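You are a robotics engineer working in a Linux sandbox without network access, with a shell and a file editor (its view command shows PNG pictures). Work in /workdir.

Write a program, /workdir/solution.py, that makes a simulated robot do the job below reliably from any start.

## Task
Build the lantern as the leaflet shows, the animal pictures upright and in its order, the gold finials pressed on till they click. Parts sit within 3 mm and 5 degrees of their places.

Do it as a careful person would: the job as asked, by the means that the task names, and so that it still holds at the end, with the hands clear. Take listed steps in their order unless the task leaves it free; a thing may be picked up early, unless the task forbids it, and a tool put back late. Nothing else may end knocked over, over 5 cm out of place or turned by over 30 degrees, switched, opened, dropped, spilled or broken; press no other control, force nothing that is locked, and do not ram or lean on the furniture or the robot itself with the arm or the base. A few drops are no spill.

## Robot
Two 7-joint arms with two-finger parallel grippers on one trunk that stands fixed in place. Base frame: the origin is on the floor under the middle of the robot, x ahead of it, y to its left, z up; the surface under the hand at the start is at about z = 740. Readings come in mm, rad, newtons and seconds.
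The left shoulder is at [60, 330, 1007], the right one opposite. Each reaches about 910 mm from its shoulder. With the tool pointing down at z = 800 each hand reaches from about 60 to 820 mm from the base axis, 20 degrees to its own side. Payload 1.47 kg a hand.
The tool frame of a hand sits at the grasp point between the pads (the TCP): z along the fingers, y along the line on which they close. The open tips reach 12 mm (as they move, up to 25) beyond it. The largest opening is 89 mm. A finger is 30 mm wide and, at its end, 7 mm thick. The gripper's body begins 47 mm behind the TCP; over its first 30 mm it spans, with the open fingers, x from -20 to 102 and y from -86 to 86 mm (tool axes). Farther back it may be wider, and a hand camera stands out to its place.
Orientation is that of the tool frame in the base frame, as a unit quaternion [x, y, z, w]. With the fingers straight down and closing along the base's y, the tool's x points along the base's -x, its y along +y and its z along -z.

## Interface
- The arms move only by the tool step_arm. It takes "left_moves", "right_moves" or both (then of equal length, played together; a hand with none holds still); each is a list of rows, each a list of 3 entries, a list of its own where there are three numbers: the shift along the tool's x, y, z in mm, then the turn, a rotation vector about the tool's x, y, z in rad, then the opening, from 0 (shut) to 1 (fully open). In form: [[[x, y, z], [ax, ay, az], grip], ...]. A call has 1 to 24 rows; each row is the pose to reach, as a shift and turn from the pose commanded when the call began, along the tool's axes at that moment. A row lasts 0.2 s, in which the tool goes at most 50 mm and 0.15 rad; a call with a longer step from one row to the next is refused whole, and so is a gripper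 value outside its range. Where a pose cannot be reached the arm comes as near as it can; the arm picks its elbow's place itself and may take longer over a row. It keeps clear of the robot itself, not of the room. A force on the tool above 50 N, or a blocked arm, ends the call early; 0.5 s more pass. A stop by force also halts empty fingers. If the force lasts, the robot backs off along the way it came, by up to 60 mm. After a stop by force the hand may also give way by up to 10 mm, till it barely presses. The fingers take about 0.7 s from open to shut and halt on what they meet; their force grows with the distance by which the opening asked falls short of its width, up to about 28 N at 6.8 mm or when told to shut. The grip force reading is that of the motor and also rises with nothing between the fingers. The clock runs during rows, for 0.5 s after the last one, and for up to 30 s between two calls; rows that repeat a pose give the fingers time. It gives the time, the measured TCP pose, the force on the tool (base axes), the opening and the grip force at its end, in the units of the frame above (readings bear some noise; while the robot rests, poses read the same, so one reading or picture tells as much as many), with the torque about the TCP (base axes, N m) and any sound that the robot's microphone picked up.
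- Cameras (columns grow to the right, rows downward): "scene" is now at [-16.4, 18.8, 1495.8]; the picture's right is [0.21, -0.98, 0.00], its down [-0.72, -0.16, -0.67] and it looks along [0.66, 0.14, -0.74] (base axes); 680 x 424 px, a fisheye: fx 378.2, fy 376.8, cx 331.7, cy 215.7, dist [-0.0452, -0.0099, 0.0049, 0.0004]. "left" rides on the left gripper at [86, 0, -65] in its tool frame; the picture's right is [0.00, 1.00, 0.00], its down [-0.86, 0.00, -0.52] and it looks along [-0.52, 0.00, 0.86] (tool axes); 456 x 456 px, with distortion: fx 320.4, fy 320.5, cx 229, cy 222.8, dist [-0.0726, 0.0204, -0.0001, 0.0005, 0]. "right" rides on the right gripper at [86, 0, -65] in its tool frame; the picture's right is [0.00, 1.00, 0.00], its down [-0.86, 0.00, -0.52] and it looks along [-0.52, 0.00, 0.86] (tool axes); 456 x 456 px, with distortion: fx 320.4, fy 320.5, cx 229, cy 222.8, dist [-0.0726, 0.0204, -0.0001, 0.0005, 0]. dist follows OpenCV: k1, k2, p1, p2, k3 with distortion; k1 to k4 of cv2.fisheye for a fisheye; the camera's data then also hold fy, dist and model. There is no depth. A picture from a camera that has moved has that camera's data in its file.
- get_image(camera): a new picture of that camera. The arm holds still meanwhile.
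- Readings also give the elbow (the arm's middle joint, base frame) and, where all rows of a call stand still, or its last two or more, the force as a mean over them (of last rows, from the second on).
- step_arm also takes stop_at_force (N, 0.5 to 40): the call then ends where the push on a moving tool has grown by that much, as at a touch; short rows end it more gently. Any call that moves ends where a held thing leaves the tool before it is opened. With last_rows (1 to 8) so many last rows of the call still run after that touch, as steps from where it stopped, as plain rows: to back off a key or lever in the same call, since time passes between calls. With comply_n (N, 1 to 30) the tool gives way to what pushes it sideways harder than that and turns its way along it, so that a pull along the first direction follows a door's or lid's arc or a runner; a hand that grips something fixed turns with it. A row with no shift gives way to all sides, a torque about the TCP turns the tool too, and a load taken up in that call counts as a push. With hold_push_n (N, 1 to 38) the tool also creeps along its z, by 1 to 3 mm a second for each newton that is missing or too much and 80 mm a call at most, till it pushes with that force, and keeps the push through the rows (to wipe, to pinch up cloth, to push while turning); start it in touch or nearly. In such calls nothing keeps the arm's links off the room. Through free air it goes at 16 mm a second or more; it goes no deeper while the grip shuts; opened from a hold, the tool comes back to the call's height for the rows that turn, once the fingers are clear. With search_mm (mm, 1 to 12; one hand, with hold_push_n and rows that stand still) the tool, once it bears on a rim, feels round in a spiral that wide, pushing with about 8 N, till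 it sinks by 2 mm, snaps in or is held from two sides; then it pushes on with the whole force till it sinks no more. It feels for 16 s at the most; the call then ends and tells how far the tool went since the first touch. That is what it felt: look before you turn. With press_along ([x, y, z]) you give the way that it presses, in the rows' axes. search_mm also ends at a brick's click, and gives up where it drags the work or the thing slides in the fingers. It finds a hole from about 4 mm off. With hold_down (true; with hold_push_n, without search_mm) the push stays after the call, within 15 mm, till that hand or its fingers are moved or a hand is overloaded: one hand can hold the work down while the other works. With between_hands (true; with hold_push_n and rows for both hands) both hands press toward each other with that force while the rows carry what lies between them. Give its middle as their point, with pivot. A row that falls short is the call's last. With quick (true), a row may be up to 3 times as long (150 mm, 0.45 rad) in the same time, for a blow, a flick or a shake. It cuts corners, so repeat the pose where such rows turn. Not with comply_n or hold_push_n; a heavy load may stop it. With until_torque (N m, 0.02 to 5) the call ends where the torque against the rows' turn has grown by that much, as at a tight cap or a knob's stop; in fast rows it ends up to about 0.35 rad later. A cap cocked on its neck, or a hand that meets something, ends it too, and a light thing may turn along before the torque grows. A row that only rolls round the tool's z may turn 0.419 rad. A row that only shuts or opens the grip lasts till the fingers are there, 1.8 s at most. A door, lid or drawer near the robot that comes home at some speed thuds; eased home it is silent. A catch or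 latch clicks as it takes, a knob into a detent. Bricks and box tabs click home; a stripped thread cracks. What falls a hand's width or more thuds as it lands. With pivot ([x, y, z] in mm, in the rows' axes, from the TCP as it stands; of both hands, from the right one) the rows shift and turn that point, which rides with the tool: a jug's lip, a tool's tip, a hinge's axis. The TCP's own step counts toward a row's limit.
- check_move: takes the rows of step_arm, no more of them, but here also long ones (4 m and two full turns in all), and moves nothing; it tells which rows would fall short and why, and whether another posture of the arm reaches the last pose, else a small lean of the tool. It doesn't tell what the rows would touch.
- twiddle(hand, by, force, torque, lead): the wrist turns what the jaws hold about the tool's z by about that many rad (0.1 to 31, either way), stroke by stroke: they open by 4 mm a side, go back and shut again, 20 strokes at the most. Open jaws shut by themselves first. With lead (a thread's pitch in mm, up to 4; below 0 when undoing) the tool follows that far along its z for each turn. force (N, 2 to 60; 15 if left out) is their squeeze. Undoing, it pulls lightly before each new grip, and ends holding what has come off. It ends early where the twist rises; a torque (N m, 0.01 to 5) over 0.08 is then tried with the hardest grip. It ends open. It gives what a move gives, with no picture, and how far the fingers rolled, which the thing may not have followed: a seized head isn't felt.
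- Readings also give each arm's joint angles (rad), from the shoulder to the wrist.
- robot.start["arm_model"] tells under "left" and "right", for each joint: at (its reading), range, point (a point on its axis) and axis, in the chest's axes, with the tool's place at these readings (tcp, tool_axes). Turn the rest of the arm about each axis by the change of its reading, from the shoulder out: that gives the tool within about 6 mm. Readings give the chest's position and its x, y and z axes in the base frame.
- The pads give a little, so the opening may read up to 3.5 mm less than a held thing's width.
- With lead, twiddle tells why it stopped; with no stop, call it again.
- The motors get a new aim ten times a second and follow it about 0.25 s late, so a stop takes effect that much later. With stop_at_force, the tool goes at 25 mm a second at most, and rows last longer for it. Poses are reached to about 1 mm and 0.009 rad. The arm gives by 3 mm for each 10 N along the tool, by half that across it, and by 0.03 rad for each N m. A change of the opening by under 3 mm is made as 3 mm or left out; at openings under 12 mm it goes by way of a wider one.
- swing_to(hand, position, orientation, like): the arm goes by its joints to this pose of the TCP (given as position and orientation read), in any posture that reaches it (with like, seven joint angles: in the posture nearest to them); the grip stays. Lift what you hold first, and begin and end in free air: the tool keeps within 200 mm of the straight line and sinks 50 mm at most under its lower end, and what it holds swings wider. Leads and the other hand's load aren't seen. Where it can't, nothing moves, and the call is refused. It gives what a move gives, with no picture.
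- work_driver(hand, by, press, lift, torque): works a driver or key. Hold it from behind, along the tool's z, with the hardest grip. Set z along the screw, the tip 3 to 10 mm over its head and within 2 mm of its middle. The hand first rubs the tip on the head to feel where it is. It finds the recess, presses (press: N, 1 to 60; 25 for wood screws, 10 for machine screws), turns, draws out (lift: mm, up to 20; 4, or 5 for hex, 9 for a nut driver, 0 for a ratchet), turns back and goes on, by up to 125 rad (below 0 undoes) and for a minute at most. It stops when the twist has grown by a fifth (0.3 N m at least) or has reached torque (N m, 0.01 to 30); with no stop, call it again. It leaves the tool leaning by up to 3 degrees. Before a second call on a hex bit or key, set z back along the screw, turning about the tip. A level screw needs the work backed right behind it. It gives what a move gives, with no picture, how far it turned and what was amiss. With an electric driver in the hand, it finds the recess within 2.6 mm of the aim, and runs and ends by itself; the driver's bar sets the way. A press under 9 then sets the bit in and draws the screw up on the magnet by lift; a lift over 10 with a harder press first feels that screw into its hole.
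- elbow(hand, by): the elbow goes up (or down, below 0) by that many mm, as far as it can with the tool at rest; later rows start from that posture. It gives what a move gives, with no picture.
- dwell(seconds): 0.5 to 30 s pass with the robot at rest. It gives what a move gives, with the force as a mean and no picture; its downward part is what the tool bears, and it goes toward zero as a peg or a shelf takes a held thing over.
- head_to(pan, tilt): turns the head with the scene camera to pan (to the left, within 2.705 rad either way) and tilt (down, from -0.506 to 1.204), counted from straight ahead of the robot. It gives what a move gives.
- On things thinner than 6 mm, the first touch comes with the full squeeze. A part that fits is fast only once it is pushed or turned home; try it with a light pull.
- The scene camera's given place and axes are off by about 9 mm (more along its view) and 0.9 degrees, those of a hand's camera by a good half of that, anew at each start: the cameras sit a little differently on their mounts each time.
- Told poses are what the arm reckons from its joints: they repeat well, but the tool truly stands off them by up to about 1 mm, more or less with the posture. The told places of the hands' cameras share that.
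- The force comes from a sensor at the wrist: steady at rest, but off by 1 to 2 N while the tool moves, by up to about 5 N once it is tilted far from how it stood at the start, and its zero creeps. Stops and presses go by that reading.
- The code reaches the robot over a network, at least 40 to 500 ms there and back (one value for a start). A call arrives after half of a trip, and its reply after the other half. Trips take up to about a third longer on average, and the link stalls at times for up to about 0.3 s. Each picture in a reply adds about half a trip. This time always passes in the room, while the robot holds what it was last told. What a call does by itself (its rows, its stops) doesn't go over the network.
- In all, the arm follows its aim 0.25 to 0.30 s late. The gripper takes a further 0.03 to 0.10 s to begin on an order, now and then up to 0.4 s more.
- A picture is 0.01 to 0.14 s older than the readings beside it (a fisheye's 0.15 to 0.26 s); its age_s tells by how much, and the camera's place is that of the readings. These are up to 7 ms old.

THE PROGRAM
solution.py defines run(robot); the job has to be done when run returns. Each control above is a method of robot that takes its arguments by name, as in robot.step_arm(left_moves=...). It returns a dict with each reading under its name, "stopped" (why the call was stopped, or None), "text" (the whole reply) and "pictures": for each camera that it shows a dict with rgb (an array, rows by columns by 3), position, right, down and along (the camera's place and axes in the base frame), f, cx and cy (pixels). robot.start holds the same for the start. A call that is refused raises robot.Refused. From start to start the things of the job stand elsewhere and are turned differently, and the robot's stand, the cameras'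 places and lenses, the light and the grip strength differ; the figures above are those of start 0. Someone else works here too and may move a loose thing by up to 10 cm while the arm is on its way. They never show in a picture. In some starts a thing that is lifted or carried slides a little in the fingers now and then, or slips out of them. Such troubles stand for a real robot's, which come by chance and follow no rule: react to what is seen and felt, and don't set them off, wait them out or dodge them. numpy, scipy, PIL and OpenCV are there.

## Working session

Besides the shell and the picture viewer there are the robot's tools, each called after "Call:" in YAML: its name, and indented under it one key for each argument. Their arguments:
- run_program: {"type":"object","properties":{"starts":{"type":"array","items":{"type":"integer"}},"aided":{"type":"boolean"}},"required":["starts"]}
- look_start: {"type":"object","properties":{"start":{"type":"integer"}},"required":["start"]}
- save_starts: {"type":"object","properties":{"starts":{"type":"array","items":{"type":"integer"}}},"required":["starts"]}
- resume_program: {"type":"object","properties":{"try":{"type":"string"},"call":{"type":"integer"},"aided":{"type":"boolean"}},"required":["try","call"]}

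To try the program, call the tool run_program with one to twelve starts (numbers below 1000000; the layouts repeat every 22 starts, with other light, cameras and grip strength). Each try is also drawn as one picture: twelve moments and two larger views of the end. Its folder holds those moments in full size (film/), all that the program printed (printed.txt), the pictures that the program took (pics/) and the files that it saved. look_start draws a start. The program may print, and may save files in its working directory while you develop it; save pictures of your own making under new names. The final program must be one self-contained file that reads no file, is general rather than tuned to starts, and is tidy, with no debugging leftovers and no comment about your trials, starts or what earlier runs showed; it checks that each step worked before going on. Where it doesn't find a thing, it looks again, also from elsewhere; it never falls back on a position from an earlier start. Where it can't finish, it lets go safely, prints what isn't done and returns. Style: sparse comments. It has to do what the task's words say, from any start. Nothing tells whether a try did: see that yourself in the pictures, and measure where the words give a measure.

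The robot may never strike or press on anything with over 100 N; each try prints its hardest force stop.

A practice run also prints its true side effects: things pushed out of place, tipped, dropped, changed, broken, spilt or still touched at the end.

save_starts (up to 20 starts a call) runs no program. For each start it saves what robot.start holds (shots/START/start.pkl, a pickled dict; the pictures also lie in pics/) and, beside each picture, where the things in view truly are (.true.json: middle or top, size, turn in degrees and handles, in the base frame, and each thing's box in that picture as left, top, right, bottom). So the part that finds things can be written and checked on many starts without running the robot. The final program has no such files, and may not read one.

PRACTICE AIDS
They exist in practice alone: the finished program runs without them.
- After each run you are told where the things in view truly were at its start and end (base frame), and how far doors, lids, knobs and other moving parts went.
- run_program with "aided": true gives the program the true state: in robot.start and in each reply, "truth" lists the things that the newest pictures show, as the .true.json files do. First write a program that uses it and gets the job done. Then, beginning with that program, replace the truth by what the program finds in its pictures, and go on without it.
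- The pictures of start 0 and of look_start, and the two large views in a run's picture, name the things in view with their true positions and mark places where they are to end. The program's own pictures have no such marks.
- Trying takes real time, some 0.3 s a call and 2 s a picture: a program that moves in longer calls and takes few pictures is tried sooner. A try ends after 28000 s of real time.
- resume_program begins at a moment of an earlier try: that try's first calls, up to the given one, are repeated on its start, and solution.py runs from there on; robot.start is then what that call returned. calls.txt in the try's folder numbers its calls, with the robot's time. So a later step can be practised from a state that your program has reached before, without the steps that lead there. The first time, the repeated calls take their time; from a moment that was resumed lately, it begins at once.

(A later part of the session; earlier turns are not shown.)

```bash
cd /workdir && sed -n 1,520p solution.py
```

```text
import re
from copy import copy
from functools import lru_cache
from itertools import combinations, product

import cv2
import numpy as np
from scipy.spatial.transform import Rotation

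TABLE = 740.0
FULL_GAP = 89.0
EX, EY, EZ = np.eye(3)
DOWN = np.diag([-1.0, 1.0, -1.0])
rad = np.radians


class Trouble(Exception):
    """A step did not work and may be tried again."""


class Refusal(Trouble):
    """The robot refused a call."""


class Remeasured(Trouble):
    """A part lies otherwise than the plan took it to."""


class Unreachable(Trouble):
    """No grip gets at a part."""

    def __init__(self):
        super().__init__('no grip reaches it')


class Jammed(Trouble):
    """A held part does not go into its place."""


class Lost(Trouble):
    """A part is not where it should be."""

    def __init__(self, part):
        super().__init__('it went astray')
        self.part = part


# ---------------------------------------------------------------- geometry

def vec(*v):
    return np.array(v, float)


def norm(v):
    return float(np.sqrt(np.dot(v, v)))


def unit(v):
    return np.asarray(v, float) / norm(v)


def cross(a, b):
    return vec(a[1] * b[2] - a[2] * b[1], a[2] * b[0] - a[0] * b[2], a[0] * b[1] - a[1] * b[0])


def rot(v):
    return cv2.Rodrigues(np.asarray(v, float))[0]


def rotvec(R):
    return Rotation.from_matrix(R).as_rotvec()


def wrap(a, period=2 * np.pi):
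    return (a + period / 2) % period - period / 2


def angle(a, b):
    return float(np.arctan2(norm(cross(a, b)), np.dot(a, b)))


def align(a, b):
    """Rotation vector of the shortest turn that takes direction a to b."""
    c = cross(a, b)
    return c / norm(c) * angle(a, b) if norm(c) > 1e-9 else np.zeros(3)


def heading(v):
    return float(np.arctan2(v[1], v[0]))


def pose(p=(0, 0, 0), R=None):
    T = np.eye(4)
    T[:3, 3] = p
    if R is not None:
        T[:3, :3] = R
    return T


def shift(x=0.0, y=0.0, z=0.0):
    return pose((x, y, z))


def turn(v):
    return pose(R=rot(v))


def level(p, yaw):
    return pose(p, rot(yaw * EZ))


def inv(T):
    return pose(-T[:3, :3].T @ T[:3, 3], T[:3, :3].T)


def apply(T, points):
    return np.asarray(points, float) @ T[:3, :3].T + T[:3, 3]


def pos(T):
    return T[:3, 3].copy()


def yaw_of(T):
    return heading(T[:3, 0])


def tilt_of(T):
    return angle(T[:3, 2], EZ)


def raised(T, dz):
    return shift(z=dz) @ T


def from_above(p, yaw, pitch=0.0, roll=0.0):
    """Tool pose with the camera side toward yaw; pitch > 0 lifts the camera side."""
    return pose(p, rot((yaw + np.pi) * EZ) @ DOWN @ rot(pitch * EY) @ rot(roll * EX))


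def apart(A, B):
    return norm(pos(A) - pos(B)), norm(rotvec(A[:3, :3].T @ B[:3, :3]))


def between(A, B, step):
    """Poses on the straight way from A to B, at most `step` mm apart."""
    distance, bend = apart(A, B)
    n = max(1, int(np.ceil(max(distance / step, bend / 0.12))))
    axis = rotvec(A[:3, :3].T @ B[:3, :3])
    return [pose(pos(A) + (pos(B) - pos(A)) * s, A[:3, :3] @ rot(axis * s)) for s in np.arange(1, n + 1) / n]


def spun(T, period, count):
    return [turn(period * k / count * EZ) @ T for k in range(count)]


def end_for_end(T, middle):
    return T @ shift(*middle) @ turn(np.pi * EX) @ shift(*-middle)


def block(x, y, z):
    """Lowest and highest corner of a box; a single number stands for that far either way."""
    return np.array([(-s, s) if np.isscalar(s) else sorted(s) for s in (x, y, z)], float).T


def corners(b):
    return np.array([(x, y, z) for x in b[:, 0] for y in b[:, 1] for z in b[:, 2]])


def skin(blocks, spacing):
    """Points spread over the faces of boxes."""
    points = []
    for low, high in blocks:
        step = max(spacing, (high - low).max() / 10)
        grid = np.stack(np.meshgrid(*[np.linspace(a, b, int(np.ceil((b - a) / step)) + 1)
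                                      for a, b in zip(low, high)]), -1).reshape(-1, 3)
        points.append(grid[((grid == low) | (grid == high)).any(1)])
    return np.vstack(points)


class Boxes:
    """Boxes in the room, given as groups of (blocks, pose)."""

    def __init__(self, groups):
        items = [(b, T) for blocks, T in groups for b in blocks]
        self.axes = np.array([T[:3, :3] for _, T in items]).reshape(-1, 3, 3)
        self.middle = np.array([apply(T, b.mean(0)) for b, T in items]).reshape(-1, 1, 3)
        self.half = np.array([(b[1] - b[0]) / 2 for b, _ in items]).reshape(-1, 1, 3)

    def distances(self, points, which=slice(None)):
        out = np.abs((points - self.middle[which]) @ self.axes[which]) - self.half[which]
        return np.sqrt((np.maximum(out, 0) ** 2).sum(-1)) + np.minimum(out.max(-1), 0)

    def gaps(self, points, radii=0.0, enough=40.0):
        """For each box its distance from the balls around the points, counted up to `enough`."""
        middle = (points.min(0) + points.max(0)) / 2
        near = self.distances(middle)[:, 0] < norm(points.max(0) - middle) + np.max(radii) + enough
        return np.r_[np.minimum((self.distances(points, near) - radii).min(1), enough), enough]

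    def cut(self, origin, points, grow=1.0):
        """Which of the lines from origin to the points meet a box."""
        start = (origin - self.middle) @ self.axes
        step = (points - origin) @ self.axes + 1e-9
        a, b = (-self.half - grow - start) / step, (self.half + grow - start) / step
        enter, leave = np.minimum(a, b).max(-1), np.maximum(a, b).min(-1)
        return ((enter < leave) & (enter < 1) & (enter > 0)).any(0)


# ---------------------------------------------------------------- pictures

class View:
    """A picture and the pose of its camera: a told pose and a correction to it."""

    def __init__(self, picture, told, camera, hands):
        self.rgb = np.asarray(picture['rgb'], np.float32)
        self.told, self.camera, self.hands = told, camera, hands
        self.focal = vec(picture['f'], picture.get('fy', picture['f']))
        self.centre = vec(picture['cx'], picture['cy'])
        self.dist = np.r_[picture.get('dist', []), np.zeros(5)][:5]
        self.fisheye = picture.get('model') == 'fisheye'
        self.size = self.rgb.shape[1::-1]
        self.channels = {}
        logs = np.log(cv2.GaussianBlur(self.rgb, (0, 0), 0.7) + 6).transpose(2, 0, 1)
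        self.tones = np.stack([logs[0] - logs[1], logs[1] - logs[2], logs.mean(0)], -1)
        self.tones -= self.wood_tone()
        light = self.tones[..., 2]
        self.tones[..., 1] += 0.12 * np.maximum(light, -0.8) + 0.3 * np.clip(light - 0.25, 0, 0.4)

    @property
    def T(self):
        return self.told @ self.camera.fix

    def wood_tone(self):
        """The table's tone here. A camera's first view, which is of the table, tells what to look for."""
        if self.camera.wood is None:
            points = np.mgrid[250:851:10, -350:651:10, TABLE:TABLE + 1].reshape(3, -1).T
            uv = self.project(points)
            u, v = np.rint(uv[self.inside(uv) & ~Boxes(self.hands).cut(pos(self.T), points, 5)]).astype(int).T
            self.camera.wood = np.median(self.tones[v, u], 0)
        tones = self.tones[::3, ::3].reshape(-1, 3)
        wooden = (np.abs(tones - self.camera.wood) < (0.07, 0.12, 1.0)).all(1)
        return np.median(tones[wooden], 0) if wooden.mean() > 0.06 else self.camera.wood

    def pixels(self, P):
        """Pixels of points given in the camera's frame."""
        xy = P[:, :2] / np.maximum(P[:, 2:], 1.0)
        r2 = (xy ** 2).sum(1, keepdims=True) + 1e-12
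        k = self.dist
        if self.fisheye:
            t2 = np.arctan(np.sqrt(r2)) ** 2
            xy = xy * np.sqrt(t2 / r2) * (1 + t2 * (k[0] + t2 * (k[1] + t2 * (k[2] + t2 * k[3]))))
        else:
            r2 = np.minimum(r2, 1.5)
            xy = (xy * (1 + r2 * (k[0] + r2 * (k[1] + r2 * k[4])) + 2 * (k[2] * xy[:, 1:] + k[3] * xy[:, :1]))
                  + r2 * vec(k[3], k[2]))
        return xy * self.focal + self.centre

    def project(self, points):
        return self.pixels(apply(inv(self.T), np.reshape(points, (-1, 3))))

    def on_level(self, uv, z):
        """Where the pixels' rays meet the height z."""
        K = np.array([[self.focal[0], 0, self.centre[0]], [0, self.focal[1], self.centre[1]], [0, 0, 1]])
        uv = np.array(uv, float).reshape(-1, 1, 2)
        if self.fisheye:
            xy = cv2.fisheye.undistortPoints(uv, K, self.dist[:4])
        else:
            xy = cv2.undistortPoints(uv, K, self.dist)
        rays = np.c_[xy.reshape(-1, 2), np.ones(len(uv))] @ self.T[:3, :3].T
        return pos(self.T) + rays * (z - self.T[2, 3]) / np.minimum(rays[:, 2:], -1e-3)

    def inside(self, uv, margin=0):
        return ((uv >= margin) & (uv <= np.array(self.size) - 1 - margin)).all(-1)

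    def paint(self, solids):
        """Mask of convex solids, each given by its corners in the camera's frame."""
        canvas = np.zeros(self.size[::-1], np.uint8)
        for P in solids:
            P = P[P[:, 2] > 5]
            if len(P) > 3:
                outline = cv2.convexHull(np.clip(self.pixels(P) * 8, -3e4, 3e4).astype(np.int32))
                cv2.fillConvexPoly(canvas, outline, 1, shift=3)
        return canvas

    def clear(self, groups, z):
        """Mask of the pixels that see down to the height z past the hands and the groups of (blocks, pose)."""
        width, height = (n // 4 for n in self.size)
        uv = np.stack(np.meshgrid(np.arange(width), np.arange(height)), -1) * 4 + 1.5
        hidden = Boxes(self.hands + groups).cut(pos(self.T), self.on_level(uv, z), 3.0)
        return cv2.resize(np.float32(~hidden).reshape(height, width), self.size, interpolation=cv2.INTER_NEAREST)

    def channel(self, colour):
        """A picture that is near 1 on things of that colour and near 0 on the table."""
        if colour not in self.channels:
            self.channels[colour] = np.float32(COLOURS[colour](*self.tones.transpose(2, 0, 1)))
        return self.channels[colour]

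    def shade(self, colour, points):
        """How much of that colour shows at the points."""
        return cv2.remap(self.channel(colour), np.float32(self.project(points))[None], None, cv2.INTER_LINEAR).mean()


class Camera:
    """What has been learnt about a camera: how it sits on its mount and how it sees the table's wood."""

    def __init__(self):
        self.fix, self.wood = np.eye(4), None


class Shape:
    """Convex solids whose outline is looked for, with the rims of holes in them and the creases round their tops."""

    def __init__(self, colour, solids, blocks, rims=(), creases=()):
        self.colour, self.blocks = colour, blocks
        groups = [np.asarray(g, float) for g in (*solids, *rims, *creases)]
        self.points = np.vstack(groups)
        ends = np.cumsum([0] + [len(g) for g in groups])
        index = [np.arange(a, b) for a, b in zip(ends, ends[1:])]
        self.solids, marks = index[:len(solids)], index[len(solids):]
        self.rims, self.creases = marks[:len(rims)], marks[len(rims):]
        self.middle = (self.points.min(0) + self.points.max(0)) / 2


def lathe(profile, sides=32):
    t = (np.arange(sides) + 0.5) * 2 * np.pi / sides
    return np.vstack([np.c_[r * np.cos(t), r * np.sin(t), np.full(sides, z)] for r, z in profile])


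def square(half, z):
    return np.array([(half, half, z), (-half, half, z), (-half, -half, z), (half, -half, z)], float)


def rounded(half, radius, levels):
    t = np.linspace(0, np.pi / 2, 6)
    arc = np.c_[np.cos(t), np.sin(t)] * radius + half - radius
    ring = np.vstack([arc, arc[::-1] * (-1, 1), -arc, arc[::-1] * (1, -1)])
    return np.vstack([np.c_[ring, np.full(len(ring), z)] for z in levels])


def along_loop(view, P, loop, spacing):
    """Evenly spaced points of a closed loop: their two corners, blend and outward pixel normal."""
    uv = view.pixels(P[loop])
    edge = np.roll(uv, -1, 0) - uv
    length = np.hypot(*edge.T) + 1e-9
    ends = np.cumsum(length)
    count = int(min(ends[-1] / spacing, 600))
    at = (np.arange(count) + 0.5) * ends[-1] / max(count, 1)
    k = np.searchsorted(ends, at)
    part = 1 - (ends[k] - at) / length[k]
    a, b = loop[k], np.roll(loop, -1)[k]
    blend = part * P[a, 2] / (part * P[a, 2] + (1 - part) * P[b, 2])
    side = np.sign((uv[:, 0] * edge[:, 1] - uv[:, 1] * edge[:, 0]).sum())
    return a, b, blend, side * np.c_[edge[k, 1], -edge[k, 0]] / length[k, None]


def find_edges(image, uv, normal, reach):
    """Where along each normal the image falls most steeply, and by how much."""
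    steps = np.arange(-reach - 1.5, reach + 1.6, 0.5)
    side = np.c_[-normal[:, 1], normal[:, 0]]
    profile = 0
    for k in (-1, 0, 1):
        at = ((uv + k * side)[:, None] + normal[:, None] * steps[None, :, None]).astype(np.float32)
        profile = profile + cv2.remap(image, at[..., 0], at[..., 1], cv2.INTER_CUBIC,
                                      borderMode=cv2.BORDER_REPLICATE) / 3
    fall, steps = profile[:, :-4] - profile[:, 4:], steps[2:-2]
    if fall.ndim == 3:
        fall = 2 * np.linalg.norm(fall, axis=2)
    peak = (fall[:, 1:-1] >= fall[:, :-2]) & (fall[:, 1:-1] >= fall[:, 2:])
    k = np.argmax(peak * fall[:, 1:-1] * np.exp(-0.5 * (steps[1:-1] / reach) ** 2), 1) + 1
    rows = np.arange(len(uv))
    a, b, c = fall[rows, k - 1], fall[rows, k], fall[rows, k + 1]
    return steps[k] + 0.25 * np.clip((a - c) / np.minimum(a - 2 * b + c, -1e-6), -1, 1), b * peak[rows, k - 1]


class Sight:
    """A shape as one view should show it, among things (shape, pose) that may hide its edges.

    From close by the creases count too, and a long edge counts no more than a short one.
    """

    def __init__(self, view, shape, others=(), close=False):
        self.view, self.shape, self.close = view, shape, close
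        self.screens = Boxes(view.hands + [(s.blocks, T) for s, T in others])
        self.alike = Boxes([(s.blocks, T) for s, T in others if s.colour == shape.colour])

    def loops(self, P):
        """Each loop of corners with its sort and the picture in which it shows."""
        view, shape = self.view, self.shape
        for sort, loops, image in (('outline', shape.solids, view.channel(shape.colour)),
                                   ('rim', shape.rims, view.channel('hole')),
                                   ('crease', shape.creases * self.close, view.rgb / 90)):
            for loop in loops:
                if P[loop, 2].min() > 5:
                    yield sort, loop, image

    def measure(self, M, reach):
        """Find the edges near where they lie when the shape's pose in the camera's frame is M."""
        view, shape = self.view, self.shape
        P = apply(M, shape.points)
        found = [np.zeros((0, 8))]
        for sort, loop, image in self.loops(P):
            outer, rest = sort == 'outline', [P[s] for s in shape.solids if s is not loop]
            if outer:
                loop = loop[cv2.convexHull(np.float32(P[loop, :2] / P[loop, 2:]), returnPoints=False).ravel()]
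            a, b, blend, normal = along_loop(view, P, loop, 2.0)
            points = P[a] + (P[b] - P[a]) * blend[:, None]
            uv = view.pixels(points)
            keep = np.flatnonzero(view.inside(uv, 5))
            if outer:
                for solids, outs in ((rest, (0, 2)), ([P[c] for c in shape.creases * self.close], (-1.5, -4))):
                    covered = view.paint(solids)
                    for out in outs:
                        u, v = np.rint(uv[keep] + out * normal[keep]).astype(int).T
                        keep = keep[covered[v, u] == 0]
            hidden = self.screens.cut(pos(view.T), apply(view.T, points[keep]))
            keep = keep[~(hidden | outer & self.alike.cut(pos(view.T), apply(view.T, 5 * points[keep])))]
            if len(keep):
                offset, strength = find_edges(image, uv[keep], normal[keep], reach)
                place = (uv[keep] * normal[keep]).sum(1) + offset
                found.append(np.c_[a[keep], b[keep], blend[keep], normal[keep], place, strength,
                                   np.full(len(keep), outer)])
        found = np.vstack(found)
        first, second = found[:, :2].T.astype(int)
        a, b = shape.points[first], shape.points[second]
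        self.points, self.normal, self.place = a + (b - a) * found[:, 2:3], found[:, 3:5], found[:, 5]
        self.outer = found[:, 7]
        self.share = np.minimum(1, 8 / np.bincount(first)[first]) if self.close else np.ones(len(found))
        self.weight = np.clip((found[:, 6] - 0.06) / 0.14, 0, 1) * (0.5 + 0.5 * self.outer)

    def errors(self, M):
        return (self.view.pixels(apply(M, self.points)) * self.normal).sum(1) - self.place

    def evidence(self, T, shifts, upright=1.0):
        """For each shift of the pose T, how plainly the edges show; those upright in the picture may count less."""
        M = inv(self.view.T) @ T
        self.measure(M, 2)
        weight = self.share * (self.normal ** 2 @ (upright, 1))
        if not len(weight):
            return np.zeros(len(shifts))
        P = apply(M, self.points) + (shifts @ self.view.T[:3, :3])[:, None]
        uv = self.view.pixels(P.reshape(-1, 3)).reshape(len(shifts), -1, 2)

        def fall(image):
            a, b = (cv2.remap(image, np.float32(uv + k * self.normal), None, cv2.INTER_LINEAR) for k in (-1, 1))
            return a - b

        step = np.linalg.norm(fall(self.view.tones), axis=2)
        colour = fall(self.view.channel(self.shape.colour))
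        colour = np.where(self.outer, above(colour), np.abs(colour))
        step, colour = step / (step + 0.15), colour / (colour + 0.3)
        shown = np.where(self.outer, colour * (0.5 + step), step + colour)
        return (shown * self.view.inside(uv, 2)) @ weight


class Fit:
    """Adjusts x, zero beforehand give or take sigma, till the sights lie on the pictures' edges.

    poses(x) gives for each sight its shape's pose in the camera's frame. Blur may swell its outline a little.
    """

    def __init__(self, sights, poses, sigma, reach, start=()):
        if not sights:
            raise Trouble('there is no view of it')
        n, shapes = len(sigma), list(dict.fromkeys(s.shape for s in sights))
        sigma = np.r_[sigma, np.full(len(shapes), 0.3)]
        x = np.zeros(len(sigma))
        x[:len(start)] = start / sigma[:len(start)]

        def errors(y):
            y = y * sigma
            return np.concatenate([s.errors(M) + y[n + shapes.index(s.shape)] * s.outer
                                   for s, M in zip(sights, poses(y[:n]))])

        for reach in [r for r in (30, 22, 15, 10, 7, 5, 3, 2, 2) if r <= reach + 1]:
            for sight, M in zip(sights, poses((x * sigma)[:n])):
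                sight.measure(M, reach)
            weight, share = np.hstack([(s.weight, s.share) for s in sights])
            e = errors(x)
            J = np.column_stack([(errors(x + 0.01 * d) - e) / 0.01 for d in np.eye(len(x))])
            dx = np.zeros(len(x))
            for scale in (0.7 * reach, 0.4 * reach, 0.25 * reach, 0.25 * reach):
                w = weight * share / (1 + ((e + J @ dx) / scale) ** 2) ** 2
                H = J.T @ (J * w[:, None]) + np.eye(len(x))
                dx = -np.linalg.solve(H, J.T @ (w * e) + x)
            x += dx
        self.x = (x * sigma)[:n]
        good = (np.abs(e + J @ dx) < 1.2) & (weight > 0.1)
        self.count = int(good.sum())
        self.score = good @ share / max(share.sum(), 12)


def nudge(x):
    return pose(x[:3], rot(x[3:6]))


def centred(T, shape, point):
    """The pose T, shifted over its level till the shape's middle is over or under the point."""
    return shift(*(point - apply(T, shape.middle))[:2]) @ T


class Search:
    """Looks over a whole view, at a coarse scale, for a shape in one of its resting poses."""

    def __init__(self, view, shape, rests, groups):
        self.view, self.shape, self.rests = view, shape, rests
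        outline = apply(rests[0], shape.points)
        self.width, self.height = norm(np.ptp(outline, axis=0)), apply(rests[0], shape.middle)[2]
        pixels = self.width * view.focal[0] / max(1.2 * (view.T[2, 3] - self.height), 60)
        self.shrink = int(np.clip(np.ceil(pixels / 75), 1, 8))
        clear = view.clear(groups, outline[:, 2].max())
        scale = 1 / self.shrink
        self.image, self.clear = (cv2.resize(i, None, fx=scale, fy=scale, interpolation=cv2.INTER_AREA)
                                  for i in (np.minimum(view.channel(shape.colour), 1) * clear, clear))

    def correlate(self, T, span):
        """Slide T over its level, by up to span pixels, to where the shape stands out most.

        Gives by how much it stands out, the share of it that is in view and the pose.
        """
        P = apply(inv(self.view.T) @ T, self.shape.points)
```

```bash
cd /workdir && sed -n 520,1000p solution.py
```

```text
        P = apply(inv(self.view.T) @ T, self.shape.points)
        uv = (self.view.pixels(P) + 0.5) / self.shrink - 0.5
        ring = int(np.clip(np.ptp(uv, axis=0).min() / 6, 2, 4))
        low = np.floor(uv.min(0)).astype(int) - ring - 1
        size = np.ceil(uv.max(0)).astype(int) + ring + 2 - low
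        if size.max() > 300 or P[:, 2].min() < 20:
            return 0.0, 0.0, T
        inner = np.zeros(size[::-1], np.uint8)
        for solid in self.shape.solids:
            cv2.fillConvexPoly(inner, cv2.convexHull(np.rint((uv[solid] - low) * 8).astype(np.int32)), 1, shift=3)
        outer = cv2.dilate(inner, np.ones((2 * ring + 1,) * 2, np.uint8)) - inner
        inner -= cv2.erode(inner, np.ones((2 * ring + 3,) * 2, np.uint8))
        move = np.array([[1, 0, span - low[0]], [0, 1, span - low[1]]], float)
        windows = [cv2.warpAffine(i, move, tuple(int(n) for n in size + 2 * span)) for i in (self.image, self.clear)]
        masks = [np.float32(mask) / max(int(mask.sum()), 1) for mask in (outer, inner)]
        around, rim, within, share = (cv2.matchTemplate(w, mask, cv2.TM_CCORR) for mask in masks for w in windows)
        _, contrast, _, (u, v) = cv2.minMaxLoc(within / np.maximum(share, 0.6) - around / np.maximum(rim, 0.2))
        middle = apply(T, self.shape.middle)
        there = self.view.on_level(self.view.project(middle) + (vec(u, v) - span) * self.shrink, middle[2])[0]
        return contrast, float(share[v, u]), shift(*(there - middle)) @ T

    def candidates(self, allowed):
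        v, u = np.nonzero(cv2.blur(self.image, (2, 2)) > 0.35)
        if not len(u):
            return []
        seeds = self.view.on_level((np.c_[u, v] + 0.5) * self.shrink - 0.5, self.height)
        seeds = seeds[allowed(seeds)]
        _, cell, counts = np.unique(np.floor(seeds[:, :2] / (0.5 * self.width + 15)) @ (1, 1000), False, True, True)
        found = []
        for k in np.argsort(-counts)[:40]:
            seed = seeds[cell == k].mean(0)
            span = int(0.4 * self.width * self.view.focal[0] / self.shrink / norm(seed - pos(self.view.T))) + 3
            for reach in (span, span // 3 + 2):
                contrast, _, T = max((self.correlate(centred(rest, self.shape, seed), reach) for rest in self.rests),
                                     key=lambda c: c[0])
                seed = apply(T, self.shape.middle)
                if contrast < 0.1 or not allowed(seed[None])[0]:
                    break
            else:
                found.append((contrast, T))
        return found


# ---------------------------------------------------------------- the parts

def above(x):
    return np.maximum(x, 0)


def toward(rg, gb, hue, start=0.0, width=0.1):
    """How far tones lie from `start` of the way to a hue, less what lies off to its side."""
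    size = norm(hue)
    along, aside = (rg * hue[0] + gb * hue[1]) / size, np.abs(rg * hue[1] - gb * hue[0]) / size
    return ((along - 2.5 * above(aside - width)) / size - start) / (1 - start)


# Each takes red over green, green over blue and lightness, as logarithms less those of the table.
COLOURS = {
    'dark': lambda rg, gb, light: (1 - np.exp(light)) / 0.55,
    'hole': lambda rg, gb, light: -light,
    'stain': lambda rg, gb, light: above(toward(rg, gb, (-0.02, -0.33), 0.1, 0.2) - above(-gb - 0.5) / 0.2),
    'paper': lambda rg, gb, light: above(np.minimum(toward(rg, gb, (-0.18, -0.18), 0.25), 1) - above(-rg - 0.3) / 0.12
                                         - above(-light - 0.2) / 0.3),
    'sky': lambda rg, gb, light: above(toward(rg, gb, (-0.55, -0.53), 0.5)),
    'wax': lambda rg, gb, light: above(-rg / 0.15 - above(-rg - 0.25) / 0.07 - above(-gb - 0.3) / 0.15
                                       - above(-light - 0.45) / 0.3),
    'red': lambda rg, gb, light: above(rg - 0.4 * above(gb) - 0.08) / 0.55,
    'gold': lambda rg, gb, light: above(toward(rg, gb, (0.08, 0.7), 0.1, 0.15)),
    'green': lambda rg, gb, light: above(toward(rg, gb, (-0.62, -0.1), 0.15, 0.2)),
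    'rabbit': lambda rg, gb, light: above(toward(rg, gb, (-0.01, 0.38), 0.1, 0.06)),
    'cat': lambda rg, gb, light: above(toward(rg, gb, (0.28, 0.45), 0.1, 0.08)),
    'dog': lambda rg, gb, light: above(toward(rg, gb, (-0.38, -0.78), 0.45)),
    'bear': lambda rg, gb, light: above(toward(rg, gb, (0.14, -0.62), 0.4)),
}

PITCH = 52.0
DECK = 28.0
CORNERS = ((1, 1), (1, -1), (-1, 1), (-1, -1))
BASE = Shape('dark', [rounded(73.2, 7.3, (10, 27.2)), rounded(79.9, 10.4, (3.3, 10.1))],
             [block(73, 73, (0, DECK)), block(80, 80, (0, 11))],
             [square(6, 26.4) + (a * PITCH, b * PITCH, 0) for a, b in CORNERS])
CANDLE = Shape('wax', [lathe([(19, 0), (19, 50)])], [block(18, 18, (0, 50)), block(5, 5, (50, 75))],
               creases=[lathe([(19, 50)])])
FLAME = lathe([(2, 56), (2, 60), (1, 64)], 4)
POST = Shape('red', [corners(block(9, 9, (17, 136))), corners(block(5.6, 5.6, (0, 17))),
                     lathe([(4, 136), (4, 155), (2, 158)], 16)],
             [block(9, 9, (17, 136)), block(5.6, 5.6, (0, 17)), block(4, 4, (136, 158))],
             creases=[square(9, 136)])
SHEET = block(47, 1.5, (0, 96))
PANES = {name: Shape(name, [corners(SHEET)], [SHEET], creases=[square(1, 96) * (47, 1.5, 1)])
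         for name in ('rabbit', 'dog', 'cat', 'bear')}
BARS = [block(42, 6, (0, 22)), block(47, 1.5, (0, 22))]
END = np.array([(42, -6, 22), (42, -1.5, 22), (47, -1.5, 22), (47, 1.5, 22), (42, 1.5, 22), (42, 6, 22)])
RAIL = Shape('red', [corners(b) for b in BARS], BARS, creases=[np.vstack([END, END * (-1, -1, 1)])])
FRAME = Shape('stain', [rounded(66, 7, (0, 10))],
              [block(66, (s * 36, s * 66), (0, 10)) for s in (1, -1)] +
              [block((s * 36, s * 66), 36, (0, 10)) for s in (1, -1)],
              creases=[rounded(65.6, 7, [9.6]), square(36.4, 9.6)])
FINIAL = Shape('gold', [lathe([(9, 0), (9, 17.5), (7.5, 19.5), (5, 22.5), (1.5, 25)])], [block(9, 9, (0, 25))])
ROOF = Shape('green', [np.vstack([square(42, 9), square(42, 12), square(27, 19)]),
                       np.vstack([square(27, 19), square(17, 29)]), np.vstack([square(17, 29), square(11, 38)])],
             [block(35, 35, (0, 9)), block(42, 42, (9, 16)), block(30, 30, (16, 23)), block(20, 20, (23, 33)),
              block(13, 13, (33, 38)), block(10, 10, (38, 61))])

POST_SLOTS = (-75.0, -25.0, 25.0, 75.0)
PANE_SPACING = 120.0
POST_ROW = Shape('red', [POST.points[s] + (x, 0, 0) for x in POST_SLOTS for s in POST.solids[::2]],
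                 [block(84, 9, (0, 158))])


def plain(colour, *blocks):
    return Shape(colour, [corners(b) for b in blocks], blocks)


LEAFLET = plain('paper', block((0, 3), 210, (0, 299)))
PROP = plain(None, block((30, 190), 212, (0, 40)))
CARTON = Shape('red', [corners(block(149, 93, (0, 55)))], [block(156, 100, (0, 60)), block(178, 115, (0, 12))])
PAD = plain('sky', block(155, 106, (0, 10)))
RACK = plain(None, block(108, 25, (0, 26)))
STAND = plain(None, block(118, 25, (0, 20)))
REST = plain(None, block(45, 45, (0, 16)))


def pinch(low, pitch, x=0.0, y=0.0):
    """Tool pose over a standing part, with the fingertips down to the height `low` at (x, y)."""
    height = low + 13 * abs(np.sin(rad(pitch))) + 10 * np.cos(rad(pitch))
    return from_above((x, y, height), 0, rad(pitch)) @ shift(z=-15)


def pinches(low, pitches, cost=0.0, x=0.0, y=0.0):
    return [(cost + abs(p) / 12 + (p < 0), pinch(low, p, x, y)) for p in pitches]


def across(rest, at, pitches):
    """Grips from above at a point of a part that lies as `rest` has it, closing across its length."""
    under = inv(rest) @ pose(np.r_[apply(rest, at)[:2], TABLE])
    return [(cost, under @ turn(a * EZ) @ grip) for cost, grip in pinches(2.5, pitches) for a in (0, np.pi)]


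def slant(radius, at):
    """A grip that suits a round part both lying with its x axis up and standing."""
    return from_above((1.5 - radius, 0, at), 0, rad(-30)) @ shift(15, 0, -25)


class Kind:
    """A sort of part. Its places are poses on the base; it meets its neighbours `entry` mm above them.

    `rests` holds families of poses in which it may be found; it is set down in those of the first, and topples
    into those of the last.
    It goes in with `push` N; if it misses, it catches `ledge` mm above its place or higher.
    `askew` holds the turns, about its own axes at the height `pivot`, that the closing jaws may give it.
    """

    def __init__(self, shape, places, sides, rests, grips, width, opening, entry, ledge, push, askew=(), pivot=0):
        self.shape, self.places, self.rests = shape, places, rests
        self.turns = spun(np.eye(4), 2 * np.pi, sides)
        self.grips = sorted(grips, key=lambda g: g[0])
        self.width, self.opening, self.entry, self.ledge, self.push = width, opening, entry, ledge, push
        self.may_slide = max(b[1, 2] for b in shape.blocks) / 4
        self.thin = shape in PANES.values()
        self.release = min(opening, width + 11)
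        self.askew = [(0.0, np.eye(4))] + [(2 + norm(a) / 6 + 3 * (self.thin and norm(a) > 3),
                                            shift(z=pivot) @ turn(rad(a)) @ shift(z=-pivot))
                                           for a in sorted(askew, key=norm)]

    def toppled(self, width, spots, pitches):
        """The same part as it is taken, at (cost, point) spots, when it lies on its side."""
        kind = copy(self)
        kind.grips = [(cost + more, grip) for more, at in spots for cost, grip in across(self.rests[-1][0], at, pitches)]
        kind.width, kind.opening, kind.release = width, max(self.opening, width + 14), width + 11
        kind.askew, kind.rests = self.askew[:1], self.rests[-1:]
        return kind


def standing(z, period, count):
    return spun(shift(z=TABLE + z), period, count)


def lying(radius, count=12):
    return spun(shift(z=TABLE + radius) @ turn(-np.pi / 2 * EY), 2 * np.pi, count)


def on_flank(half):
    return spun(shift(z=TABLE + half) @ turn(np.pi / 2 * EX), np.pi, 12)


def on_corners(z):
    return [shift(a * PITCH, b * PITCH, z) for a, b in CORNERS]


def on_sides(z):
    """Front, right, back and left."""
    return spun(level((-PITCH, 0, z), np.pi / 2), 2 * np.pi, 4)


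END_GRIP = pinch(62, -45, 33)
PANE_GRIPS = (pinches(60, (0, 15, -15)) + pinches(66, (15, 25), 1, 12) + pinches(68, (-15,), 1.5, -15) +
              pinches(62, (0, -10), 1.5, 10) + pinches(72, (-15,), 2, 20) + [(4.75, END_GRIP)] +
              pinches(70, (-30,), 2.5, 32) + pinches(74, (-30,), 5, 42) + pinches(76, (-10,), 5, 14))
KINDS = {
    'candle': Kind(CANDLE, [shift(z=10)], 12, [standing(0, 1, 1), lying(19)], pinches(24, (0, 15, -15, 30)),
                   38, 62, 18, 13, 12),
    'post': Kind(POST, on_corners(11), 4, [standing(0, np.pi / 2, 3), standing(9, np.pi / 2, 3), lying(9, 36)],
                 pinches(97, (0, 15, -15, 25)) + pinches(110, (15, -15, 25, -25), 1.5), 18, 32, 17, 14, 3.5),
    **{name: Kind(PANES[name], [place], 2, [standing(0, np.pi, 12), standing(6, np.pi, 12)], PANE_GRIPS,
                  3, 28, 141, 118, 5, [(a, 0, 0) for a in (2.3, -2.3, 4.5, -4.5)])
       for name, place in zip(('rabbit', 'dog', 'cat', 'bear'), on_sides(DECK))},
    'rail': Kind(RAIL, on_sides(124), 2, [standing(0, np.pi, 12), on_flank(6)], pinches(3.5, (0, 15, -15, 25, -25, 35)),
                 12, 30, 45, 21, 5, [(a, 0, 0) for a in (12, -12, 22, -22)], 11),
    'frame': Kind(FRAME, [shift(z=147)], 4, [standing(0, np.pi / 2, 6), standing(16, np.pi / 2, 6)],
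                  pinches(1, (0,), y=51) + pinches(1, (0,), y=-51), 30, 52, 22, 21, 8),
    'finial': Kind(FINIAL, on_corners(157), 8, [lying(9), standing(0, 1, 1)],
                   across(lying(9)[0], 10 * EZ, (0, 15, -15, 30)) + [(0.0, slant(9, 11)), (1.5, slant(9, 13.5))],
                   17.5, 34, 12, 10, 8, [(a, 0, b) for a in (0, 25, -25) for b in (0, 10, -10) if a or b], 12.5),
    'roof': Kind(ROOF, [shift(z=148)], 4, [standing(0, np.pi / 2, 6)],
                 [(cost + a / 45, turn(rad(a) * EZ) @ g) for cost, g in pinches(40, (0, 15, -15, 25)) for a in (0, 45)],
                 20, 44, 9, 8, 6),
}
TOPPLED = {
    CANDLE: KINDS['candle'].toppled(38, [(0, 3 * EZ), (4, 25 * EZ)], (0, 15, -15, 30)),
    POST: KINDS['post'].toppled(18, [(abs(z - 55) / 15, z * EZ) for z in (62, 40, 25, 85, 105, 127)],
                                (0, 15, -15, 30, -30)),
    RAIL: KINDS['rail'].toppled(22, [(3 * (not x), (x, 0, 11)) for x in (36, -36, 0)], (15, -15, 30, -30)),
}

MOUNT = pose((86, 0, -65), rot(rad(-31.15) * EY) @ rot(rad(90) * EZ))


def reach_of_tips(gap):
    return 25 - 0.003 * max(gap - 24, 0) ** 2


def finger_blocks(gap):
    tip, half = reach_of_tips(gap), gap / 2
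    outer = 50 - 0.11 * gap
    links = ((15, 0, 7, 0, 12), (15, 0, 12, 12, 40), (13, 3, 23, 38, 54), (11, 6, 36, 47, 66), (11, 6, outer, 57, 82))
    return [block(x, (s * (half + a), s * (half + b)), (tip - c, tip - d)) for s in (1, -1) for x, a, b, c, d in links]


def finger_plate(half, end, radius, faces):
    t = np.linspace(0, np.pi / 2, 5)
    arc = np.c_[half - radius + radius * np.cos(t), end - radius + radius * np.sin(t)]
    ring = np.vstack([arc, arc * (-1, 1), [(half, end - 30), (-half, end - 30)]])
    return np.vstack([np.c_[ring[:, 0], np.full(len(ring), y), ring[:, 1]] for y in faces])


PLATES = [finger_plate(14.5, 10.85, 3.3, (44.7, 46.6)), finger_plate(15.6, 12.0, 3.9, (46.6, 51.6))]
OPEN_TIPS = Shape('dark', PLATES + [p * (1, -1, 1) for p in PLATES], [])
KNUCKLES = [block(30, 90, (-40, -12)), block(30, (53.5, 90), (-40, 0)), block(30, (-53.5, -90), (-40, 0))]
BODY = [block(27, 52, (-90, -46)), block(38, 52, (-190, -90)), block((-60, -32), 16, (-120, -82)),
        block((68, 104), 15, (-100, -60)), block((30, 80), 9, (-135, -88))]


def hand_blocks(gap):
    return finger_blocks(gap) + BODY


@lru_cache(None)
def hand_points(gap, spacing):
    """Points on the hand, and how much room each wants."""
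    t = np.linspace(0, np.pi / 2, 4)
    arc = np.r_[np.c_[11.6 + 4 * np.cos(t), 4 * np.sin(t) - 4], [(0, 0), (6, 0), (15.6, -8)]]
    tips = np.array([(a * x, b * (gap / 2 + y), reach_of_tips(gap) + z)
                     for x, z in arc for y in (0, 3.5, 7) for a, b in CORNERS])
    rest = skin([b for b in finger_blocks(gap) if b[1, 2] < reach_of_tips(gap)] + BODY, spacing)
    return np.vstack([tips, rest]), np.r_[np.zeros(len(tips)), np.full(len(rest), 2.0)]


# ---------------------------------------------------------------- arms

class Chain:
    """Forward and inverse kinematics of one arm."""

    def __init__(self, model, chest):
        self.at = np.array(model['at'])
        self.low, self.high = np.array(model['range']).T
        self.points = np.array(model['point']) + chest
        self.axes = np.array([unit(a) for a in model['axis']])
        self.tool = pose(np.array(model['tcp']) + chest, rot(rotvec(np.array(model['tool_axes']).T)))
        self.shoulder = self.points[0]
        self.hand = np.sign(self.axes[0][2])

    def forward(self, q):
        R, t = np.eye(3), np.zeros(3)
        points, axes = np.empty((7, 3)), np.empty((7, 3))
        for i in range(7):
            points[i], axes[i] = R @ self.points[i] + t, R @ self.axes[i]
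            R = R @ rot(self.axes[i] * (q[i] - self.at[i]))
            t = points[i] - R @ self.points[i]
        return pose(t, R) @ self.tool, points, axes

    def solve(self, T, q, steps=25):
        """Joint angles for T with the elbow up, the last joint unbounded; None if out of reach."""
        q = np.array(q, float)
        for i in range(steps):
            now, points, axes = self.forward(q)
            e = np.r_[(pos(T) - pos(now)) / 300, cv2.Rodrigues(T[:3, :3] @ now[:3, :3].T)[0].ravel()]
            if norm(e) < 1e-3 and i > 1:
                return q
            J = np.vstack([np.cross(axes, pos(now) - points).T / 300, axes.T])
            back = J.T @ np.linalg.inv(J @ J.T + 1e-4 * np.eye(6))
            relax = np.zeros(7)
            relax[2] = -0.5 * q[2] * (i < 8)
            dq = back @ (e - J @ relax) + relax
            q += dq * min(1.0, 0.6 / (np.abs(dq).max() + 1e-9))
            q[:6] = np.clip(q[:6], self.low[:6] + 0.03, self.high[:6] - 0.03)
            q[3] = max(q[3], 0.54)
        return None

    def posture(self, T):
        """The usual posture for T; None if that is too far out, or too far across toward the other shoulder."""
        out = pos(T) - 250 * T[:3, 2] - self.shoulder
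        if norm(out) > 730 or -np.sign(self.shoulder[1]) * heading(out) > 1.2:
            return None
        q = vec(self.hand * heading(out), 0.3, 0, 1.6, 0, 1.25, 0)
        now = self.forward(q)[0]
        q[6] = -self.hand * wrap(heading(rot(-align(-EZ, T[:3, 2])) @ T[:3, 0]) - yaw_of(now))
        usual, q = q, self.solve(T, q)
        if q is None or np.abs(q - usual)[[0, 2]].max() > 0.5 or abs(wrap(q[6])) > self.high[6] - 0.12:
            return None
        return np.r_[q[:6], wrap(q[6])]


class Arm:
    """One arm, and the part that it holds: `grip` is the tool's pose in the part's frame."""

    def __init__(self, bot, name):
        start = bot.robot.start
        self.bot, self.name = bot, name
        self.chain = Chain(start['arm_model'][name], np.array(start['chest position']))
        self.part, self.grip, self.width = None, None, 0.0
        self.read(start)
        self.aim = self.at
        self.opening = min(FULL_GAP, self.gap)

    def read(self, reply):
        self.at = pose(reply[self.name + '_position'],
                       Rotation.from_quat(reply[self.name + '_orientation']).as_matrix())
        self.q = np.array(reply[self.name + '_joint angles'])
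        self.gap = reply[self.name + '_finger_gap']
        self.force, self.moment = np.array(reply[self.name + '_force']), np.array(reply[self.name + '_moment'])
        if self.part:
            self.part.T = self.at @ inv(self.grip)

    def check_hold(self):
        if self.part and self.gap < self.width / 2:
            part, self.part, self.aim = self.part, None, self.at
            raise Lost(part)

    def send(self, poses, **options):
        """One step_arm call through absolute poses; tells why it stopped, if it did."""
        steps = [inv(self.aim) @ T for T in poses]
        grip = float(np.clip(self.opening / FULL_GAP, 0, 1))
        rows = [[pos(S).tolist(), rotvec(S[:3, :3]).tolist(), grip] for S in steps]
        stopped = self.bot.call('step_arm', **{self.name + '_moves': rows}, **options)['stopped']
        self.aim = poses[-1] if options and not stopped else self.at
        return stopped

    def follow(self, poses):
        for k in range(0, len(poses), 24):
            stopped = self.send(poses[k:k + 24])
            if stopped:
                raise Trouble('the %s arm was stopped: %s' % (self.name, stopped))

    def move(self, goal, step=40.0, within=2.0):
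        start, force = self.at, norm(self.force)
        for _ in range(3):
            self.follow(between(self.aim, goal, step))
            if norm(self.force) > force + 10:
                self.follow(between(self.aim, start, step))
                raise Trouble('the %s hand met something' % self.name)
            distance, bend = apart(self.at, goal)
            if distance < within and bend < 0.015:
                return
        if distance > 4 or bend > 0.04:
            raise Trouble('the %s arm fell %.0f mm short' % (self.name, distance))

    def feel(self, goal, force, step):
        """Go straight down on the goal till something pushes back; tells whether it did."""
        poses, before = between(raised(goal, self.aim[2, 3] - goal[2, 3]), goal, step), self.force
        for k in range(0, len(poses), 24):
            if self.send(poses[k:k + 24], stop_at_force=force) or self.force[2] - before[2] > force:
                return True
        return False

    def withdraw(self, way):
        """Shift the tool by a vector, slowly at first."""
        goal = shift(*way) @ self.at
        self.send([shift(*(way * k ** 2 / 64)) @ self.aim for k in range(1, 9)])
        if apart(self.at, goal)[0] > 4:
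            self.move(goal)

    def swing(self, T, q):
        """Go by the joints to the posture q, which gives T; if that is refused, go the same way in rows."""
        try:
            stopped = self.bot.call('swing_to', hand=self.name, position=pos(T).tolist(), like=q.tolist(),
                                    orientation=Rotation.from_matrix(T[:3, :3]).as_quat().tolist())['stopped']
        except Refusal:
            way = [self.aim] + [self.chain.forward(on)[0] for on in np.linspace(self.q, q, 6)[1:-1]] + [T]
            return self.follow([S for A, B in zip(way, way[1:]) for S in between(A, B, 40)])
        self.aim = self.at if stopped else T
        if stopped:
            raise Trouble('the %s arm was stopped: %s' % (self.name, stopped))

    def jaws(self, opening):
        if opening != self.opening:
            self.opening = opening
            self.send([self.aim])

    def let_go(self, opening):
        self.part = None
        self.jaws(opening)


class Bot:
    def __init__(self, robot):
        self.robot = robot
        self.arms = Arm(self, 'left'), Arm(self, 'right')
        self.clicks = 0

    def other(self, arm):
        return self.arms[arm is self.arms[0]]

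    def call(self, name, **arguments):
        try:
            reply = getattr(self.robot, name)(**arguments)
        except self.robot.Refused as refusal:
            raise Refusal('%s was refused: %s' % (name, refusal)) from None
        self.clicks += len(re.findall(r'heard:.*(?:snap|click)', reply['text']))
        if 'left_position' in reply:
            for arm in self.arms:
                arm.read(reply)
            for arm in self.arms:
                arm.check_hold()
        return reply


# ---------------------------------------------------------------- what stands where

class Thing:
    def __init__(self, shape, T, strayed):
        self.shape, self.T, self.home, self.strayed = shape, T, T, strayed
        self.failed = []

    @property
    def middle(self):
        return apply(self.T, self.shape.middle)


def distinct(shape, found):
    """Of the (score, pose) pairs, the best at each place."""
    kept = []
    for score, T in sorted(found, key=lambda f: -f[0]):
        if all(norm(apply(T, shape.middle) - apply(other, shape.middle)) > 20 for _, other in kept):
            kept.append((score, T))
    return kept


class World:
    def __init__(self):
        self.things = []
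        self.low, self.high = vec(150, -700), vec(1150, 900)

    def add(self, shape, T, strayed=False):
        self.things.append(Thing(shape, T, strayed))
        return self.things[-1]

    def others(self, *without):
        return [(t.shape, t.T) for t in self.things if t not in without]

    def groups(self, *without):
        return [(shape.blocks, T) for shape, T in self.others(*without)]

    def on_table(self, points, margin=0.0):
        return ((points[:, :2] > self.low + margin) & (points[:, :2] < self.high - margin)).all(1)

    def find_table(self, view):
        grid = np.stack(np.meshgrid(np.arange(100, 1300, 4.0), np.arange(-900, 1100, 4.0), [TABLE]), -1)[:, :, 0]
        uv = np.float32(view.project(grid).reshape(grid.shape[:2] + (2,)))
        tones = cv2.blur(cv2.remap(view.tones, uv, None, cv2.INTER_LINEAR, borderValue=(1, 1, 1)), (3, 3))
        wood = (np.abs(tones[..., 0] + tones[..., 1]) < 0.19) & (tones[..., 2] > -0.7)
```

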